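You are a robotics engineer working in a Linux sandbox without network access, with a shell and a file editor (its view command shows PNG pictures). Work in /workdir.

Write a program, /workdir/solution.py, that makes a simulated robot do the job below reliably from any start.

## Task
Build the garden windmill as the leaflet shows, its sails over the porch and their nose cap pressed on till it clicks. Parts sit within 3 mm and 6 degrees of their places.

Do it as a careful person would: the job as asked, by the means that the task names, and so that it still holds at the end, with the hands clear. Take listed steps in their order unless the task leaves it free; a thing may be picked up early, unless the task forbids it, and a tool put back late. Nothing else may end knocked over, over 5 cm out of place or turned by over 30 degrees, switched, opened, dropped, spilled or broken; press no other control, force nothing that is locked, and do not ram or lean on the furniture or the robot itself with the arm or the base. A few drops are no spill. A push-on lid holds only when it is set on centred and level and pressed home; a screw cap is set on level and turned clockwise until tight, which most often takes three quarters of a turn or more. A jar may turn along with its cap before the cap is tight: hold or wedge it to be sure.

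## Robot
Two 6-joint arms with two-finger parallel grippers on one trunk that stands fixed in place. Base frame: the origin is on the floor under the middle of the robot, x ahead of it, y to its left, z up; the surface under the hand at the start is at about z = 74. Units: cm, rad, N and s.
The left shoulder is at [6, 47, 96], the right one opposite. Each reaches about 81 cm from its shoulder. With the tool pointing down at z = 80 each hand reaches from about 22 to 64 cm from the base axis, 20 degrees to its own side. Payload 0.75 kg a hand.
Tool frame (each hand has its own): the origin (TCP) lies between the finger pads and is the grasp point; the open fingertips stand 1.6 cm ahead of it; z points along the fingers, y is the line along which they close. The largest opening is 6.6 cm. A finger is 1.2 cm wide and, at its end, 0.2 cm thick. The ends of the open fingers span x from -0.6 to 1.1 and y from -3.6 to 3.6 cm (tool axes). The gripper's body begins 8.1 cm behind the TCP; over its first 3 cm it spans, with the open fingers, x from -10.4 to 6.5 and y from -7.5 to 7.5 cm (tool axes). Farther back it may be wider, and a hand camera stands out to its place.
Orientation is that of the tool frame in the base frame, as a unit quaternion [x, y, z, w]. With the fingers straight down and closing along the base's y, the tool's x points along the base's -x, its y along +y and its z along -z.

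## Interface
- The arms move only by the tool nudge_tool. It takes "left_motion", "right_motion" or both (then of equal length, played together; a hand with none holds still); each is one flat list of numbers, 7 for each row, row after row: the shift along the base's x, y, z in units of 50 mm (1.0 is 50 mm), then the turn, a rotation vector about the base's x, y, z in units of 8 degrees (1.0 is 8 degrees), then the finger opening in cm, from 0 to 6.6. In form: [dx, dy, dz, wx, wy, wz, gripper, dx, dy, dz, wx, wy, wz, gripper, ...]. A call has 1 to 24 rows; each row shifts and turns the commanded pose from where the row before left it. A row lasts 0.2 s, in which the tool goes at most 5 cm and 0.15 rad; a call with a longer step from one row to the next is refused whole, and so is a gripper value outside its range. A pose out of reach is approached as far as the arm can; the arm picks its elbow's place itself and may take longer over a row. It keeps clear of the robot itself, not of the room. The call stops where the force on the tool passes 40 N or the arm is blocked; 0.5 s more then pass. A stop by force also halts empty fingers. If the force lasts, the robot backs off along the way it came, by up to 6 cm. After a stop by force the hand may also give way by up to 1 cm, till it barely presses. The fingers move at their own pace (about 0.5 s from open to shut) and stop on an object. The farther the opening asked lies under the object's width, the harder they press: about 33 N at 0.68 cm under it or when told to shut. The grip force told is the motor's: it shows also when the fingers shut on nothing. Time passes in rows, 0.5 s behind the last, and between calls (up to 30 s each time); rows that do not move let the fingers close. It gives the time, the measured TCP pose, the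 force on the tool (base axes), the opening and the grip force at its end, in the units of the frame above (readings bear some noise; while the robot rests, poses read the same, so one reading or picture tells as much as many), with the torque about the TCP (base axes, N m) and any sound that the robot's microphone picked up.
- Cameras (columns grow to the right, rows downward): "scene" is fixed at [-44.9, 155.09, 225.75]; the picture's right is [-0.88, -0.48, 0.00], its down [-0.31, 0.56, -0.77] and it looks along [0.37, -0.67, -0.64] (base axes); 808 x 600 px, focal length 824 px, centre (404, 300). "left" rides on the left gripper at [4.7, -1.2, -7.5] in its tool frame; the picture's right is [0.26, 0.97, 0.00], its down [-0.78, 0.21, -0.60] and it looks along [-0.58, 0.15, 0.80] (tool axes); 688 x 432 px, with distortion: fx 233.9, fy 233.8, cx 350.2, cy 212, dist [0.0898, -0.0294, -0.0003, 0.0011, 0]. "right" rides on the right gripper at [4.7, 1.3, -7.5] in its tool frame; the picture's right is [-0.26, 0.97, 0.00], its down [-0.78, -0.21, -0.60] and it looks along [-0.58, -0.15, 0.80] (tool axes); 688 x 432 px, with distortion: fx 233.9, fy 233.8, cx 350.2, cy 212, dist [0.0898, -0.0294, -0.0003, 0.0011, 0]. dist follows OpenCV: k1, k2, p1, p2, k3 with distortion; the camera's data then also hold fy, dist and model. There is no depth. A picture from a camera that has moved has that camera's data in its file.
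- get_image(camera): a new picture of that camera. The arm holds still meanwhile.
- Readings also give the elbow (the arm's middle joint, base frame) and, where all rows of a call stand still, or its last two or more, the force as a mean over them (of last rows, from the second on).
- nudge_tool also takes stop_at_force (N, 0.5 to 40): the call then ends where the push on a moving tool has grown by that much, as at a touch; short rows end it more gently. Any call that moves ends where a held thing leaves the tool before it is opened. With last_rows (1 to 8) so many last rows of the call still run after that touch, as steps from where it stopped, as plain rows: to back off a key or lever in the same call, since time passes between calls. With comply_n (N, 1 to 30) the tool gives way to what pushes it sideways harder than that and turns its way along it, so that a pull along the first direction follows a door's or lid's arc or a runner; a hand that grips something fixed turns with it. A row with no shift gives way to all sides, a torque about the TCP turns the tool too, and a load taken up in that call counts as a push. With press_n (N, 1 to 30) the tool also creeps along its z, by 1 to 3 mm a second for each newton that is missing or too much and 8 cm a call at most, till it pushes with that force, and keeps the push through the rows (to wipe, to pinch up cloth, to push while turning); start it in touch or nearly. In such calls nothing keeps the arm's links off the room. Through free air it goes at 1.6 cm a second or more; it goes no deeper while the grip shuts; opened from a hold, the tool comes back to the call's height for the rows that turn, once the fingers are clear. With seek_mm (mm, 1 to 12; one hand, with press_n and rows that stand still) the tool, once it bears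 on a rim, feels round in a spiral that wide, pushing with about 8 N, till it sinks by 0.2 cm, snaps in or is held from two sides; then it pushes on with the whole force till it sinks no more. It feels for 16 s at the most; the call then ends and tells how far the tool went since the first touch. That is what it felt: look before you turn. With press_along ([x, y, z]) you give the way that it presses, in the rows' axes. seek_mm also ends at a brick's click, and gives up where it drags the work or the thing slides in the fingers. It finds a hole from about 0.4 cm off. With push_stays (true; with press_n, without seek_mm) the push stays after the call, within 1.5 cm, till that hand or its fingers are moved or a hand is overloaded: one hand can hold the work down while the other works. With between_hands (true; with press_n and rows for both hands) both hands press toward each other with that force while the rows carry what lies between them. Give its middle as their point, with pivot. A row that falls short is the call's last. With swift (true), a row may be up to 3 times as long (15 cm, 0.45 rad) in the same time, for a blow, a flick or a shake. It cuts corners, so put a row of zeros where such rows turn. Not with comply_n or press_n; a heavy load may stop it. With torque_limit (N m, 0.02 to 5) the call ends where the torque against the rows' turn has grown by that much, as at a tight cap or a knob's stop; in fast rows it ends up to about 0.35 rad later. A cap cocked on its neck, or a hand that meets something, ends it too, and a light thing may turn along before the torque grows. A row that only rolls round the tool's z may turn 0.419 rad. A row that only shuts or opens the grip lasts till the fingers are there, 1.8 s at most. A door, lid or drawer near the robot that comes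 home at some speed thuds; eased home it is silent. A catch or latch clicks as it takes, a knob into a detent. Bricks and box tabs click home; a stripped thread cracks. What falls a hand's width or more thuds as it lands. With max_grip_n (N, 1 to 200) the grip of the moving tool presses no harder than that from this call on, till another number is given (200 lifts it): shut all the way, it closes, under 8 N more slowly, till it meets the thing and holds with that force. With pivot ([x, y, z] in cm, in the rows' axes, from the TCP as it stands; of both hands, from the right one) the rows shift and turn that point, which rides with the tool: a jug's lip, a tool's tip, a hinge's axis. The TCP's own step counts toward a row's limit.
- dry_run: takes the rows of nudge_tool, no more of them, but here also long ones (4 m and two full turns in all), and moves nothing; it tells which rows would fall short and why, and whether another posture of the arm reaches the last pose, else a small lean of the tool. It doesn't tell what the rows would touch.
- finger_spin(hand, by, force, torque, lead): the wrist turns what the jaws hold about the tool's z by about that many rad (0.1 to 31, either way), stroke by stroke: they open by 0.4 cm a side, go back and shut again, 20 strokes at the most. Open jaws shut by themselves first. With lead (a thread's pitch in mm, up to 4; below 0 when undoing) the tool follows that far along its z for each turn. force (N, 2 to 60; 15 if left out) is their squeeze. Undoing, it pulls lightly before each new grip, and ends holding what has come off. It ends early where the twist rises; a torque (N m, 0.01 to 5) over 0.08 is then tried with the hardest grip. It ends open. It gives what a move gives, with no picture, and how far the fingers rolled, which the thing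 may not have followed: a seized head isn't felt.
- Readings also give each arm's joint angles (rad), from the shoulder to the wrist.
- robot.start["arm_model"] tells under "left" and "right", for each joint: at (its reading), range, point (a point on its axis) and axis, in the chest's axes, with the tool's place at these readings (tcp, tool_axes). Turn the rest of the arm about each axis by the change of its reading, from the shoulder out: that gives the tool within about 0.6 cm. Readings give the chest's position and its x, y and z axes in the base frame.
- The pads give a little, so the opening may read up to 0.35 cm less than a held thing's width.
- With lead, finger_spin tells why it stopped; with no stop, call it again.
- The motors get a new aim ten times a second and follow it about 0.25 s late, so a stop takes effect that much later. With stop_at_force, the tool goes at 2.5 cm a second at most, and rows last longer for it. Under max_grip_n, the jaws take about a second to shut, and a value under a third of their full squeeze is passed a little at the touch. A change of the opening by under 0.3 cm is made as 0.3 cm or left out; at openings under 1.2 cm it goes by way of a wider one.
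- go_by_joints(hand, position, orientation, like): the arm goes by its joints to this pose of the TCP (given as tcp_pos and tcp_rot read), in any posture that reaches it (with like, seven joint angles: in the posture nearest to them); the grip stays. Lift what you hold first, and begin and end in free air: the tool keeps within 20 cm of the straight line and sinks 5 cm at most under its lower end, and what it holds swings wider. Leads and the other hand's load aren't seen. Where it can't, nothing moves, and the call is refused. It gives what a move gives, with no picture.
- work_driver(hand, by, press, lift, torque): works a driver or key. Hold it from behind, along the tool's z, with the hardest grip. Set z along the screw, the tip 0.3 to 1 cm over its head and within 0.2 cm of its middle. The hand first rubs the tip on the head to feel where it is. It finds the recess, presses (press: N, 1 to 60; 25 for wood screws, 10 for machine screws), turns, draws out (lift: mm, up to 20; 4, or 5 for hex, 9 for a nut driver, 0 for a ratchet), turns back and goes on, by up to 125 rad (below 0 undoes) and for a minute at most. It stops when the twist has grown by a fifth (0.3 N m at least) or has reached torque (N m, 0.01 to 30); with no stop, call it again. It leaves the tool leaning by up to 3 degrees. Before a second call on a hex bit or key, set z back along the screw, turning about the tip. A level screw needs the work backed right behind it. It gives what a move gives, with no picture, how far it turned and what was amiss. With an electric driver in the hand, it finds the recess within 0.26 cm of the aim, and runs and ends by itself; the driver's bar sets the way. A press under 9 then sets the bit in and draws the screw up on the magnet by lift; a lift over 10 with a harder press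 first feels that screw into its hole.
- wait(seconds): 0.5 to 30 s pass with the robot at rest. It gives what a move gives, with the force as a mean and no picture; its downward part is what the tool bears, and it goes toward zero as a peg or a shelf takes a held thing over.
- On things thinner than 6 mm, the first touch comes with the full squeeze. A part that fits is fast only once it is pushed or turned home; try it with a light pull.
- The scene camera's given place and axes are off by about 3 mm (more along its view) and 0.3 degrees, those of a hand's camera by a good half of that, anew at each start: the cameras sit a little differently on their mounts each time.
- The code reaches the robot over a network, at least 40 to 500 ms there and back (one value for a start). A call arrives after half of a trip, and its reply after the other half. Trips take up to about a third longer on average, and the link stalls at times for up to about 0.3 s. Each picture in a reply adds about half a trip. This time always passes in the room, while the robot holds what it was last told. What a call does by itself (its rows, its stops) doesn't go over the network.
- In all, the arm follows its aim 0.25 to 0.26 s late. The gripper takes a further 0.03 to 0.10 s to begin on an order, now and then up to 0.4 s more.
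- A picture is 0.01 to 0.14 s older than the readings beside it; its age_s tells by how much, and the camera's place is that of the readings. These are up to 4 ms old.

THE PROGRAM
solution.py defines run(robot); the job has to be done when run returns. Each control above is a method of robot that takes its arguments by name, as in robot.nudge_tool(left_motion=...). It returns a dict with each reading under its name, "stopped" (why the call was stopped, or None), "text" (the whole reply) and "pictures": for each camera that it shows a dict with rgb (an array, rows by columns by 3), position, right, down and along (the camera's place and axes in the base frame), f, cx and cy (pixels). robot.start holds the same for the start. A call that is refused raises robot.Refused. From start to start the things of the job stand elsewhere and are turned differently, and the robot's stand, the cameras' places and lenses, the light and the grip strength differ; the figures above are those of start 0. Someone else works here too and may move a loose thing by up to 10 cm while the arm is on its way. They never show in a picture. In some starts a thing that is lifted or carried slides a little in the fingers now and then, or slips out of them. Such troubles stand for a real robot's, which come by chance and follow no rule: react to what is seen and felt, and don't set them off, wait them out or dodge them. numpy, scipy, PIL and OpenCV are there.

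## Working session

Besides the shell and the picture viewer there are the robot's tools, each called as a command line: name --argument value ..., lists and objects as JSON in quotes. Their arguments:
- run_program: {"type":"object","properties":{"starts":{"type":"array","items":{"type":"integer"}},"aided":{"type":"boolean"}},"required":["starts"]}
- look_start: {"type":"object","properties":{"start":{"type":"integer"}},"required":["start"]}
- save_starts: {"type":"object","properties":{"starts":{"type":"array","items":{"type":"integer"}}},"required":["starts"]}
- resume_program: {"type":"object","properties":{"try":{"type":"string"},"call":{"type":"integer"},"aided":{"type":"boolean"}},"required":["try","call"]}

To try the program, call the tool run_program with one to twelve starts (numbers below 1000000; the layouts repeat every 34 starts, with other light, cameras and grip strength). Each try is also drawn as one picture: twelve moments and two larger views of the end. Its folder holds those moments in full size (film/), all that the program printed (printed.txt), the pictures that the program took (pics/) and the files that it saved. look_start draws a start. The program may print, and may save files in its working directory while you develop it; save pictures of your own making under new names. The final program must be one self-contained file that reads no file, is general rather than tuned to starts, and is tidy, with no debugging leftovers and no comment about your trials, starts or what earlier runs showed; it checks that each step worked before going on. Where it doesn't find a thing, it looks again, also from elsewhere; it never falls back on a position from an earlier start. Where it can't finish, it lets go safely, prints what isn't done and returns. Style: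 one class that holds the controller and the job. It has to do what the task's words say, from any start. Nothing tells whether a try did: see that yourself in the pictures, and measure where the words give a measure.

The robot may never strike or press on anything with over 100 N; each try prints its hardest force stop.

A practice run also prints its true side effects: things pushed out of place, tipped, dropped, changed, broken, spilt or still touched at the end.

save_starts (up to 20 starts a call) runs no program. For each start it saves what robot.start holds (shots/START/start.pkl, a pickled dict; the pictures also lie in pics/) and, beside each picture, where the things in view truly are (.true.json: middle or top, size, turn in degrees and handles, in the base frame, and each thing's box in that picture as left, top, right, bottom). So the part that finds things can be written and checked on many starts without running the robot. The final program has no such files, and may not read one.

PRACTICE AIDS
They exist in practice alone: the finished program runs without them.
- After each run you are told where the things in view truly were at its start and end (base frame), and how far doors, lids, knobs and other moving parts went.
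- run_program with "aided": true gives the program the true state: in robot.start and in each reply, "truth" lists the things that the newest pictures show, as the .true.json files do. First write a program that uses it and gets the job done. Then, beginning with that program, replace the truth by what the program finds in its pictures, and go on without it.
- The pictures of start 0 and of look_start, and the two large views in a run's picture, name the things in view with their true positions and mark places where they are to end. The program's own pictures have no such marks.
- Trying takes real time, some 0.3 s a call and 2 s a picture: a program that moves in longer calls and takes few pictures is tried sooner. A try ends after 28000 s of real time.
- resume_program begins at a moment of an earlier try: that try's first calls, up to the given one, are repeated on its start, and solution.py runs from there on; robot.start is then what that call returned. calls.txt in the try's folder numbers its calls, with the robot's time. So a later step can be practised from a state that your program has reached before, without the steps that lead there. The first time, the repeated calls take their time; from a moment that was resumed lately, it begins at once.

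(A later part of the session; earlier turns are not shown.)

View /workdir/tmp/a.png

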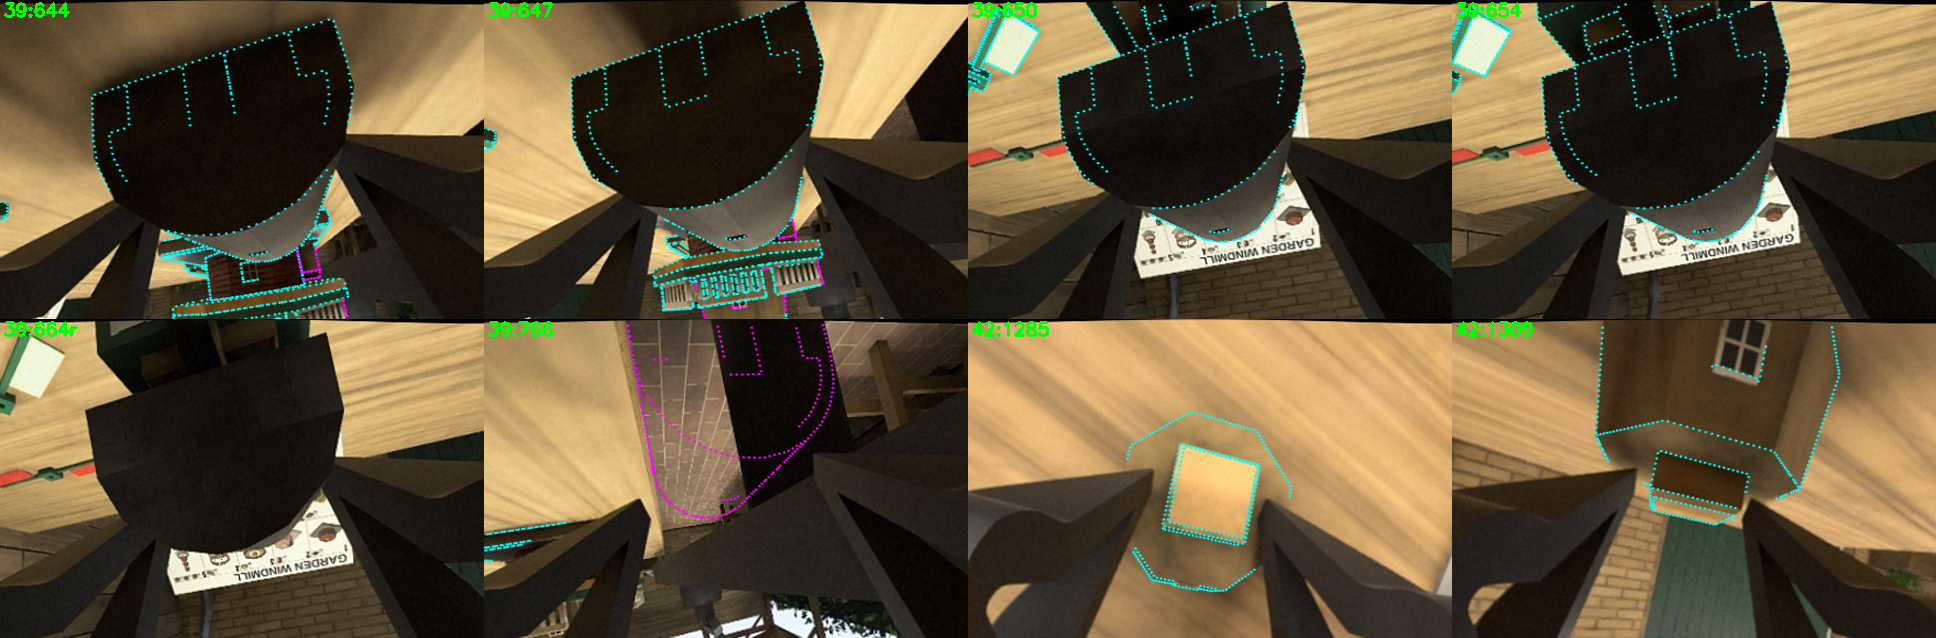

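```bash
cd /workdir && wc -l src/* && ls dev
```

```text
   107 src/a_geom.py
   223 src/b_models.py
   140 src/c_arm.py
   359 src/d_vision.py
   431 src/e_belief.py
    99 src/f_motion.py
   256 src/g_plan.py
   454 src/h_job.py
  2069 total
at.sh
ba.py
base.py
debug.py
det.py
dims.py
ed.py
edges.py
fing.py
full.py
kerr.py
kreg.py
lg.sh
lib.py
map.py
mk.sh
mock.py
mockall.sh
mont.py
o1.py
offs.py
paint.py
plan0.py
plan1.py
plan2.py
plan3.py
q2.py
q3.py
q4.py
qual.py
refit.py
shapes.py
show.py
stiff.py
tr.sh
vcore.py
```

```bash
cd /workdir && cat src/a_geom.py src/b_models.py src/c_arm.py
```

```text
"""Builds the garden windmill with two arms, guided by the hand cameras.

Every part has a solid model. Its edges are fitted to the pictures, and one Kalman filter turns
the fits into the places of all parts and the true geometry of both arms. Grasps and paths are
planned on the same models. Lengths are in cm, angles in rad, poses are 4 x 4 matrices.
"""
from types import SimpleNamespace as Bag

import cv2
import numpy as np
from numpy.linalg import inv
from scipy.ndimage import distance_transform_edt
from scipy.spatial import ConvexHull
from scipy.spatial.transform import Rotation

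DEG = np.pi / 180
X, Y, Z = range(3)
UP = np.array([0.0, 0.0, 1.0])
TABLE = 74.0
HANDS = ("left", "right")
OTHER = dict(left="right", right="left")


# ---------------------------------------------------------------- poses

def move(x=0.0, y=0.0, z=0.0):
    pose = np.zeros(np.broadcast(x, y, z).shape + (4, 4)) + np.eye(4)
    pose[..., X, 3], pose[..., Y, 3], pose[..., Z, 3] = x, y, z
    return pose


def spin(axis, angle):
    pose = np.zeros(np.shape(angle) + (4, 4)) + np.eye(4)
    a, b = (axis + 1) % 3, (axis + 2) % 3
    pose[..., a, a] = pose[..., b, b] = np.cos(angle)
    pose[..., b, a] = np.sin(angle)
    pose[..., a, b] = -pose[..., b, a]
    return pose


def upright(x, y, z, yaw):
    return move(x, y, z) @ spin(Z, yaw)


def shifted(pose, by):
    return move(*np.moveaxis(np.asarray(by), -1, 0)) @ pose


def apply(pose, points):
    return np.asarray(points) @ np.swapaxes(pose[..., :3, :3], -1, -2) + pose[..., None, :3, 3]


def place_of(pose):
    return pose[..., :3, 3]


def yaw_of(pose):
    return np.arctan2(pose[..., Y, X], pose[..., X, X])


def stance_of(pose):
    """The x, y and yaw of a pose that stands on the table."""
    return np.array([pose[X, 3], pose[Y, 3], yaw_of(pose)])


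def standing(stance):
    return upright(stance[..., 0], stance[..., 1], TABLE, stance[..., 2])


def stance_change(start, end):
    change = end - start
    change[..., 2] = wrap(change[..., 2])
    return change


def twist(step):
    """The pose of a shift and a rotation vector."""
    pose = move(step[..., X], step[..., Y], step[..., Z])
    pose[..., :3, :3] = Rotation.from_rotvec(step[..., 3:]).as_matrix()
    return pose


def untwist(pose):
    return np.concatenate([place_of(pose), Rotation.from_matrix(pose[..., :3, :3]).as_rotvec()], -1)


def adjoint(pose):
    """Carries a small twist from the pose's own axes into the axes that the pose is given in."""
    axes, (x, y, z) = pose[:3, :3], place_of(pose)
    out = np.zeros((6, 6))
    out[:3, :3] = out[3:, 3:] = axes
    out[:3, 3:] = np.array([[0, -z, y], [z, 0, -x], [-y, x, 0]]) @ axes
    return out


def wrap(angle, period=2 * np.pi):
    return (angle + period / 2) % period - period / 2


def length(vector):
    return np.sqrt(np.square(vector).sum(-1))


def unit(vector):
    return vector / (length(vector)[..., None] + 1e-12)


# ---------------------------------------------------------------- solid models

PAINTS = dict(
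    table=(217, 177, 113), green=(96, 130, 93), brick=(235, 140, 100), slab=(188, 180, 152),
    white=(295, 290, 262), pale=(278, 236, 150), thatch=(194, 160, 98), tar=(100, 92, 78),
    red=(250, 95, 70), cream=(255, 243, 197), yellow=(295, 238, 90), rack=(146, 111, 68),
    block=(195, 148, 92), iron=(80, 72, 62), plank=(228, 183, 107), door=(96, 130, 93), hole=(45, 40, 32),
    paper=(330, 330, 310))
SIDE_LIGHT = np.array([0.52, 0.46, 0.39])


def box(x0, x1, y0, y1, z0, z1):
    return np.array([(x, y, z) for x in (x0, x1) for y in (y0, y1) for z in (z0, z1)], float)


def post(width, depth, z0, z1):
    return box(-width / 2, width / 2, -depth / 2, depth / 2, z0, z1)


def stub(width, depth, z0, z1):
    """A post with a bevelled top."""
    return np.vstack([post(width, depth, z0, z1 - 0.22), post(width - 0.3, depth - 0.3, z0, z1)[1::2]])


def lathe(sides, *rings):
    """Corners of a solid with a regular section; each ring is a width across flats and a height."""
    angles = (np.arange(sides) + 0.5) * 2 * np.pi / sides
    scale = 0.5 / np.cos(np.pi / sides)
    return np.array([(w * scale * np.cos(a), w * scale * np.sin(a), z) for w, z in rings for a in angles])


def prism(outline, y0, y1):
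    return np.array([(x, y, z) for y in (y0, y1) for x, z in outline], float)


def around(times, shapes):
    return [(apply(spin(Z, k * 2 * np.pi / times), corners), paint)
            for k in range(times) for corners, paint in shapes]


def mirrored(shapes):
    return [(corners * (side, 1, 1), paint) for side in (1, -1) for corners, paint in shapes]


def solid_set(shapes, spacing):
    """Face planes and points along the edges of a union of convex, painted solids."""
    planes, points, tangents = [], [], []
    for corners, _ in shapes:
        faces = ConvexHull(corners).equations
        faces = faces[np.unique(faces.round(4) + 0.0, axis=0, return_index=True)[1]]
        on_face = (np.abs(corners @ faces[:, :3].T + faces[:, 3]) < 1e-3).astype(int)
        planes.append(faces)
        for a, b in corners[np.argwhere(np.triu(on_face @ on_face.T, 1) >= 2)]:
            count = max(1, round(length(b - a) / spacing))
            points += [a + (b - a) * (k + 0.5) / count for k in range(count)]
            tangents += [unit(b - a)] * count
    counts = [len(faces) for faces in planes]
    corners = np.vstack([corners for corners, _ in shapes])
    solids = Bag(shapes=shapes, planes=np.vstack(planes), first=np.cumsum([0] + counts[:-1]),
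                 owner=np.repeat(np.arange(len(shapes)), counts), corners=corners,
                 low=corners.min(0), high=corners.max(0),
                 paints=np.array([PAINTS[paint] for _, paint in shapes], float))
    outside = distance_to(solids, np.array(points)) > -1e-3
    solids.points, solids.tangents = np.array(points)[outside], np.array(tangents)[outside]
    return solids


def distance_to(solids, points):
    """A lower bound of each point's distance from the solids; below zero inside."""
    heights = points @ solids.planes[:, :3].T + solids.planes[:, 3]
    return np.maximum.reduceat(heights, solids.first, axis=1).min(1)


def model(shapes, key, turns=1, bulk=None, grips=()):
    """A thing: its looks, the paint that gives it away, its symmetry, its bulk and where to hold it."""
    thing = solid_set(shapes, 0.16)
    thing.key, thing.turns, thing.grips, thing.templates = key, turns, grips, {}
    thing.likes = spin(Z, np.arange(turns) * 2 * np.pi / turns)
    thing.bulk = solid_set([(corners, key) for corners in bulk] if bulk else shapes, 1.2)
    thing.radius, thing.middle = length(thing.corners[:, :2]).max(), (thing.low + thing.high) / 2
    thing.weight = 0.006 * sum(ConvexHull(corners).volume for corners, _ in shapes)
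    return thing


def grip(across, width, depth, tilts, at=(0, 0), spare=1.4, cost=0.0):
    """Jaws closing at these headings, fingertips down to this height, the tool leaning by these angles."""
    return [Bag(pose=upright(*at, depth + 0.3 * np.cos(t) + 0.5 * abs(np.sin(t)), a * DEG) @ spin(Y, np.pi + t) @ inv(PAD),
                width=width, skew=0, opening=min(width + spare, WIDEST), cost=cost + (abs(t) - abs(tilts[0]) * DEG) ** 2)
            for a in across for t in np.multiply(tilts, DEG)]


def cocking(grip, opening):
    """By how much a part must be turned between the jaws to keep them this far open."""
    angles = np.linspace(0, 0.7, 15)
    return np.interp(opening + 0.05, grip.width / np.cos(angles) + np.tan(angles), angles)


PAD = move(0.4, 0, 1.25)
WIDEST = 6.6
BY_X, BY_Y = (90, 270), (0, 180)
LEANS = (0, 10, -10, 20, -20, 30, -30, 40, -40, 50, -50, 60, -60)


def pegged(shapes, height, key, turns, bulk):
    peg = stub(3, 3, height, height + 1.41)
    return model(shapes + [(peg, "pale")], key, turns, bulk + [peg], grip(BY_X + BY_Y, 3.0, height + 0.25, LEANS))


def foot_model():
    slab, body = stub(15, 15, 0, 1.42), lathe(8, (9.6, 1.42), (9.6, 5.79))
    frame = mirrored([(box(1.37, 1.69, -6.75, -4.7, 1.42, 1.91), "white")])
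    frame.append((box(-1.69, 1.69, -7.09, -6.75, 1.42, 1.91), "white"))
    windows = around(4, [(box(-0.7, 0.7, -4.91, -4.7, 2.93, 4.6), "slab")])[1:]
    return pegged([(slab, "slab"), (body, "brick")] + frame + windows, 5.79, "brick", 1,
                  [slab, body, box(-1.69, 1.69, -7.09, -4.7, 1.42, 1.91)])


def porch_model():
    return model([(post(2.6, 1.8, 0, 3.19), "white"), (prism([(-1.3, 3.19), (1.3, 3.19), (0, 3.92)], -0.9, 0.9), "red"),
                  (box(-0.79, 0.79, -0.95, -0.8, 0.6, 2.91), "door")], "red",
                 grips=grip(BY_X, 2.6, 2.0, LEANS) + grip(BY_Y, 1.85, 2.0, LEANS))


def deck_model():
    slant = np.tan(np.pi / 8)
    walls = [[(side * r * slant, -r, 0) for side in (1, -1) for r in radii] for radii in ((7.08, 7.41), (7.99, 8.3))]
    end = np.array([(2.74, -7.41, 0), (2.74, -7.99, 0)])
    walls.append(np.vstack([end, apply(spin(Z, np.pi / 4), end * (-1, 1, 1)), [(7.99 * slant, -7.99, 0)]]))
    rim = around(8, [(np.vstack([wall + 0.8 * UP, wall + 1.57 * UP]), "green") for wall in walls])
    plinth = lathe(8, (9.2, 0.8), (9.2, 1.8))
    return pegged([(lathe(8, (16.6, 0), (16.6, 0.8)), "plank"), (plinth, "white")] + rim, 1.8, "white", 4,
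                  [lathe(8, (16.6, 0), (16.6, 1.57)), plinth])


def railing_model():
    balusters = [(post(0.42, 0.37, 1.1, 2.62) + (0.82 * k, 0, 0), "white") for k in range(-3, 4)]
    return model([(stub(5.4, 0.5, -1.1, 0) * (1, 1, -1), "white"), (post(5.4, 0.48, 2.62, 3.2), "white")] + balusters,
                 "white", 2, [post(5.4, 0.5, 0, 3.2)],
                 grip(BY_Y, 0.5, 2.55, LEANS[:9]) + grip(BY_X, 5.4, 2.6, LEANS[:9], spare=0.8, cost=1.5))


def storey_model(width, height, window):
    body = lathe(8, (width, 0), (width - 1.2, height - 0.01))
    windows = around(4, [(box(-window / 2, window / 2, 0.25 - width / 2, -2, 1.35, 1.35 + 1.19 * window), "slab")])
    return pegged([(body, "thatch")] + windows, height - 0.01, "pale", 4, [body])


def floor_model():
    base = post(5.8, 7.8, 0, 1.8)
    cheeks = [box(0.5, 1.85, -2.06, 2.94, 1.8, 2.6), box(1.12, 1.85, -2.94, -2.06, 1.8, 2.6),
              box(0.5, 1.85, -3.4, -2.94, 1.8, 2.6)]
    return model([(base, "green"), (box(-1.85, 1.85, 2.94, 3.4, 1.8, 2.6), "pale"),
                  (box(-2.4, 2.4, -3.95, -3.8, 0.33, 1.47), "white")] + mirrored([(cheek, "pale") for cheek in cheeks]),
                 "green", 1, [base, post(3.7, 6.8, 1.8, 2.6)], grip(BY_X, 3.7, 1.98, LEANS))


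def shaft_model():
    pieces = [post(0.8, 1.6, 0, 7.6), post(2, 1.6, 5.0, 5.7), stub(0.8, 1.2, 7.6, 8.8), stub(0.6, 0.9, 8.8, 10.0),
              lathe(12, (0.47, 10.0), (0.47, 10.7), (0.25, 10.88))]
    return model([(piece, "iron") for piece in pieces], "iron", 2,
                 grips=grip(BY_X, 0.8, 6.6, (50, -50, 60, -60, 70, -70) + LEANS[:9]))


def roof_model():
    def arch(radius):
        return [(radius * np.cos(a), 1.2 + radius * np.sin(a)) for a in np.linspace(0, np.pi, 13)]

    body = prism([(-2.91, 0), (2.91, 0)] + arch(2.91), -3.9, 3.9)
    gable = [(prism(arch(2.48), -3.92, -3.8), "thatch")] + mirrored([(box(0.5, 1.95, -3.92, -3.8, 0, 1.2), "thatch")])
    holes = [(box(-0.5, 0.5, -3.93, -3.8, 0, 1.68), "hole"),
             (prism([(-0.35, 3), (0.35, 3), (-0.35, 4.08), (0.35, 4.08), (0, 4.12)], -0.45, 0.25), "hole")]
    return model([(body, "tar")] + gable + holes, "tar", 1, [body], grip(BY_X, 5.8, 0.5, LEANS))


def sails_model(cloth, hole_x, hole_y):
    arm = [(box(hole_x / 2, 1.4, -1.4, 1.4, 0, 1.2), "green"),
           (box(-hole_x / 2, hole_x / 2, hole_y / 2, 1.4, 0, 1.2), "green"),
           (box(1.4, 11.6, -0.33, 0.33, 0, 0.6), "green"), (box(3.2, 11.55, -3.4, -0.33, 0, 0.39), cloth)]
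    bulk = [post(2.8, 2.8, 0, 1.2), post(23.2, 0.66, 0, 0.6)] + [corners for corners, _ in around(2, arm[3:])]
    return model(around(2, arm), cloth, 2, bulk, grip(BY_Y, 2.8, 0.25, LEANS) + grip(BY_X, 2.8, 0.72, LEANS, cost=0.4))


def finial_model():
    ball = lathe(12, *[(1.19 * np.cos(a), 3.21 + 0.59 * np.sin(a)) for a in np.arange(-75, 80, 30) * DEG])
    pieces = [lathe(12, (0.3, 0), (0.56, 0.18), (0.56, 1.1)), lathe(12, (1.37, 1.1), (1.37, 2.4), (0.95, 2.6)), ball]
    return model([(piece, "red") for piece in pieces], "red", 24,
                 [lathe(8, (0.56, 0), (0.56, 1.1)), lathe(8, (1.4, 1.1), (1.4, 2.4), (1.1, 3.8))],
                 grip(range(0, 360, 15), 1.4, 1.45, LEANS))


def nose_model():
    return model([(lathe(20, (1.99, 0), (1.99, 1.33), (1.2, 1.64), (0.3, 1.72)), "yellow")], "yellow", 24,
                 [lathe(8, (2, 0), (2, 1.7))], grip(range(0, 360, 15), 2.0, 0.3, LEANS[:11]))


RAILINGS = [f"railing {k + 1}" for k in range(8)]
RACK_PLACES = [move(x, 3.4 * row - 5.1, 1.0) for row in range(4) for x in (-3.5, 3.5)]
RACK = [(post(14, 12.4, 0, 1.0), "rack")] + [(box(-6.75, 6.75, y + 0.31 * side, y + 0.67 * side, 1.0, 1.7), "rack")
                                             for y in (-5.1, -1.7, 1.7, 5.1) for side in (1, -1)]
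BLOCK = [(post(6, 5, 0, 3.2), "block"), (box(-3, 3, -7.5, -2.5, 0, 2), "block"),
         (box(-0.35, 0.35, -5.85, -5.15, 1.9, 2.01), "hole")]
BOARD = apply(spin(X, -29 * DEG), post(42, 0.02, 0, 30.2))
MODELS = dict(
    foot=foot_model(), porch=porch_model(), deck=deck_model(), **dict.fromkeys(RAILINGS, railing_model()),
    large=storey_model(9.2, 4.4, 1.35), medium=storey_model(8.0, 4.2, 1.17),
    small=storey_model(6.8, 4.0, 1.0), floor=floor_model(), shaft=shaft_model(), roof=roof_model(),
    cream=sails_model("cream", 0.85, 1.27), red=sails_model("red", 0.96, 0.66),
    finial=finial_model(), nose=nose_model(), rack=model(RACK, "rack", 2, [post(14, 12.4, 0, 1.7)]),
    block=model(BLOCK, "block"),
    leaflet=model([(BOARD, "paper")], "paper", 1, [np.vstack([BOARD, BOARD * (1, 1, 0)])]))
MODELS["cap"] = Bag(bulk=MODELS["roof"].bulk, grips=grip(BY_X, 5.8, 0.3, LEANS, at=(0, 1.5)))
TOPPLED = dict(finial=[move(-1.9, 0, 0.685) @ spin(Y, np.pi / 2)])


def laden(name, seats):
    """One model for a thing and the parts that sit on it in these seats."""
    poses, shapes = {name: np.eye(4)}, list(MODELS[name].shapes)
    for other, seat in seats.items():
        poses[other], thing = poses[seat.on] @ seat.pose, MODELS[other]
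        shapes += [(apply(poses[other], corners), paint) for corners, paint in (thing.bulk if other in RAILINGS else thing).shapes]
    return model(shapes, thing.key) if seats else MODELS[name]


# ---------------------------------------------------------------- the arm

SHOULDERS = dict(left=move(6, 47, 96), right=move(6, -47, 96))
JOINT_SIGNS = dict(left=np.array([-1, 1, 1, -1, 1, -1]), right=np.ones(6))
JOINT_AXES = (Z, Y, Y, Z, Y, Z)
LINKS = (move(), move(), move(5.955, 0, 30), move(z=30), move(), move(z=19.97))
JOINT_LOW = np.array([-2.0, -0.9, 0.45, -2.95, 0.28, -2.95])
JOINT_HIGH = np.array([2.0, 1.22, 2.75, 2.95, 2.0, 2.95])
REACH = 60.0
STIFFNESS = np.array([175, 400, 330, 57, 150, 12.7]) * 100
RUN_UP = np.array([4, 8, 10, 10, 10, 10]) / 1000
PARKED = np.array([0.0, -0.45, 1.9, 0.0, 1.2, 0.0])
PLATFORM = solid_set([(box(-25, 17.8, -62, 62, 70, 84.3), "iron")]
                     + [(box(-2, 14, y - 8, y + 8, 83, 101), "iron") for y in (47, -47)], 50)


def joint_frames(joints):
    """The frame behind each joint, from the shoulder; the last is the tool's."""
    frames = [np.eye(4)]
    for j in range(6):
        frames.append(frames[-1] @ LINKS[j] @ spin(JOINT_AXES[j], joints[..., j]))
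    return frames[1:]


def solve_joints(pose):
    """Joint angles for tool poses given from the shoulder; out of reach, the arm comes out straight."""
    x, y, z = np.moveaxis(place_of(pose) - 19.97 * pose[..., :3, Z], -1, 0)
    upper, crook = np.hypot(5.955, 30), np.arctan2(5.955, 30)
    bend = np.arccos(np.clip((x * x + y * y + z * z - upper ** 2 - 900) / (60 * upper), -1, 1))
    waist = np.arctan2(y, x)
    lift = np.arctan2(np.hypot(x, y), z) - np.arctan2(30 * np.sin(bend), upper + 30 * np.cos(bend)) - crook
    wrist = spin(Y, -lift - bend - crook) @ spin(Z, -waist) @ pose
    return np.stack([waist, lift, bend + crook, np.arctan2(wrist[..., Y, Z], wrist[..., X, Z]),
                     np.arccos(np.clip(wrist[..., Z, Z], -1, 1)), np.arctan2(wrist[..., Z, Y], -wrist[..., Z, X])], -1)


def joint_motion(joints, axes):
    """How each joint moves axes that ride with the tool and are given from the shoulder."""
    return np.transpose([adjoint(inv(axes) @ frame)[:, 3 + axis] for frame, axis in zip(joint_frames(joints), JOINT_AXES)])


def tool_steps(track):
    """The shifts and turns of the tool from each posture to the next."""
    poses = joint_frames(track)[-1]
    turns = Rotation.from_matrix(poses[1:, :3, :3] @ np.swapaxes(poses[:-1, :3, :3], 1, 2))
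    return np.diff(place_of(poses), axis=0), turns.as_rotvec()


def strides(track, shift, turn):
    """How many steps of at most this shift and turn it takes from each posture to the next."""
    shifts, turns = tool_steps(track)
    return np.max([length(shifts) / shift, length(turns) / turn, np.abs(np.diff(track, axis=0)).max(1) / turn], axis=0)


def resample(track, marks, wanted):
    return np.transpose([np.interp(wanted, marks, column) for column in np.transpose(track)])


def joint_room(joints):
    """How far the joint nearest to an end of its working range is from it."""
    return np.minimum(joints - JOINT_LOW, JOINT_HIGH - joints).min(-1)


def aims_for(joints, ways, push):
    """The aims that bring the joints there against gravity and friction, the pads bearing with a force and moment.

    Each joint comes the way given; a way of 0 leaves it at rest.
    """
    frames = joint_frames(joints)
    elbow, wrist, pads = place_of(frames[2]), place_of(frames[3]), place_of(frames[5] @ PAD)
    hand = place_of(frames[5] @ move(-1.5, 0, -10.5)) - wrist
    weight = 0.081 * elbow + 0.119 * wrist + 0.074 * hand
    shoulder, roll, pitch = ((np.cross(lever, -UP) * frames[j][..., :3, JOINT_AXES[j]]).sum(-1)
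                             for j, lever in ((1, weight), (3, 0.074 * hand), (4, 0.074 * hand)))
    sag = np.stack(np.broadcast_arrays(0, 3 + 2.95 * shoulder, 6.5, 9 * roll, 6 * pitch, 0), -1)
    play = np.stack(np.broadcast_arrays(3.2, 10.3 + 1.5 * shoulder, 8.5, 4, 4, 4), -1)
    torques = np.stack([((np.cross(pads - place_of(frame), push[:3]) + push[3:]) * frame[..., :3, axis]).sum(-1)
                        for frame, axis in zip(frames, JOINT_AXES)], -1)
    return joints + (ways * play - sag) / 1000 + torques / STIFFNESS


FINGER = np.array([(x, 0.11 * (1.4 - z) + outer * thickness, z) for outer in (0, 1) for x, z, thickness in (
    (-0.1, 1.55, 0.25), (0.92, 1.55, 0.25), (2.3, -5.2, 2.1), (-2.6, -5.2, 2.1))])
KNUCKLE = prism([(1.9, -3.6), (2.8, -4.8), (2.8, -5.5), (2.2, -7.3), (-2.2, -7.3), (-2.7, -5.3)], 0.65, 3.0)
JAW = solid_set([(FINGER + np.sign(FINGER - (0.4, 0, 0)) * (0.08, 0, 0.08), "hole"), (KNUCKLE, "hole")], 50)
FINGER_POINTS = np.vstack([FINGER, solid_set([(FINGER, "iron")], 0.7).points, KNUCKLE,
                           np.linspace(FINGER[4:6].mean(0), FINGER[6:].mean(0), 8)])
HAND_BALLS = np.array(
    [(0, y, -9.9, 2.0) for y in (-5.8, -3, 0, 3, 5.8)] + [(5.0, y, -8.6, 1.7) for y in (-1.2, 1.2)]
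    + [(3, 0, -10.5, 2.2), (-4.5, 0, -12.5, 2.6)] + [(-8, y, z, 2.7) for y in (-1, 1) for z in (-10.6, -13)]
    + [(0, 0, z, 3.6) for z in (-13, -16.5, -20)])
FOREARM_BALLS = np.array([(0, 0, z, 3.6) for z in np.arange(-30, 0, 4.3)])


def jaw_points(points, opening):
    return np.vstack([(points + (0, opening / 2, 0)) * (1, side, 1) for side in (1, -1)])


def hand_balls(opening):
    """Centres and radii of balls that stand for the gripper and a margin round it, in the tool's axes."""
    fingers = jaw_points(FINGER_POINTS, opening)
    return np.vstack([np.c_[fingers, 0.06 * (1.55 - fingers[:, Z])], HAND_BALLS + (0, 0, 0, 0.5)])


def finger_balls(opening):
    """A few balls that enclose the fingers."""
    return np.array([(0, side * (opening / 2 + y), z, radius) for side in (1, -1)
                     for y, z, radius in ((0.2, 0.6, 1.2), (0.8, -2, 2), (1.6, -5.5, 2.9))])


def drawn_back(tools, out, distance):
    """Tool poses moved midway between this direction and their own way back."""
    return shifted(tools, distance * unit(unit(out) - tools[..., :3, Z]))


def fits_in(offsets, blur):
    """The chance that a part goes into its opening when it is this far off."""
    return (0.5 - 0.5 * np.tanh((np.abs(offsets) - 0.07) / blur)).prod(-1)


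def load_balls(thing, pose):
    points = np.vstack([thing.bulk.corners, thing.bulk.points])
    points = np.vstack([points, thing.middle + (points[::3] - thing.middle) * (0.5, 0.5, 1)])
    return np.c_[apply(pose, points), np.zeros(len(points))]


def gaps(centres, radii, obstacles, far=3.0):
    """For each set of balls, how near it comes to a (solids, pose) of the list; at most `far`."""
    gap = np.full(len(centres), far)
    low, high = centres - (radii + far)[:, None], centres + (radii + far)[:, None]
    lowest, highest = low.min(1), high.max(1)
    for solids, pose in obstacles:
        corners = apply(pose, solids.corners)
        sets = np.flatnonzero(((highest > corners.min(0)) & (lowest < corners.max(0))).all(-1))
        rows, balls = np.nonzero(((high[sets] > corners.min(0)) & (low[sets] < corners.max(0))).all(-1))
        if len(rows):
            np.minimum.at(gap, sets[rows], distance_to(solids, apply(inv(pose), centres[sets[rows], balls])) - radii[balls])
    return gap
```

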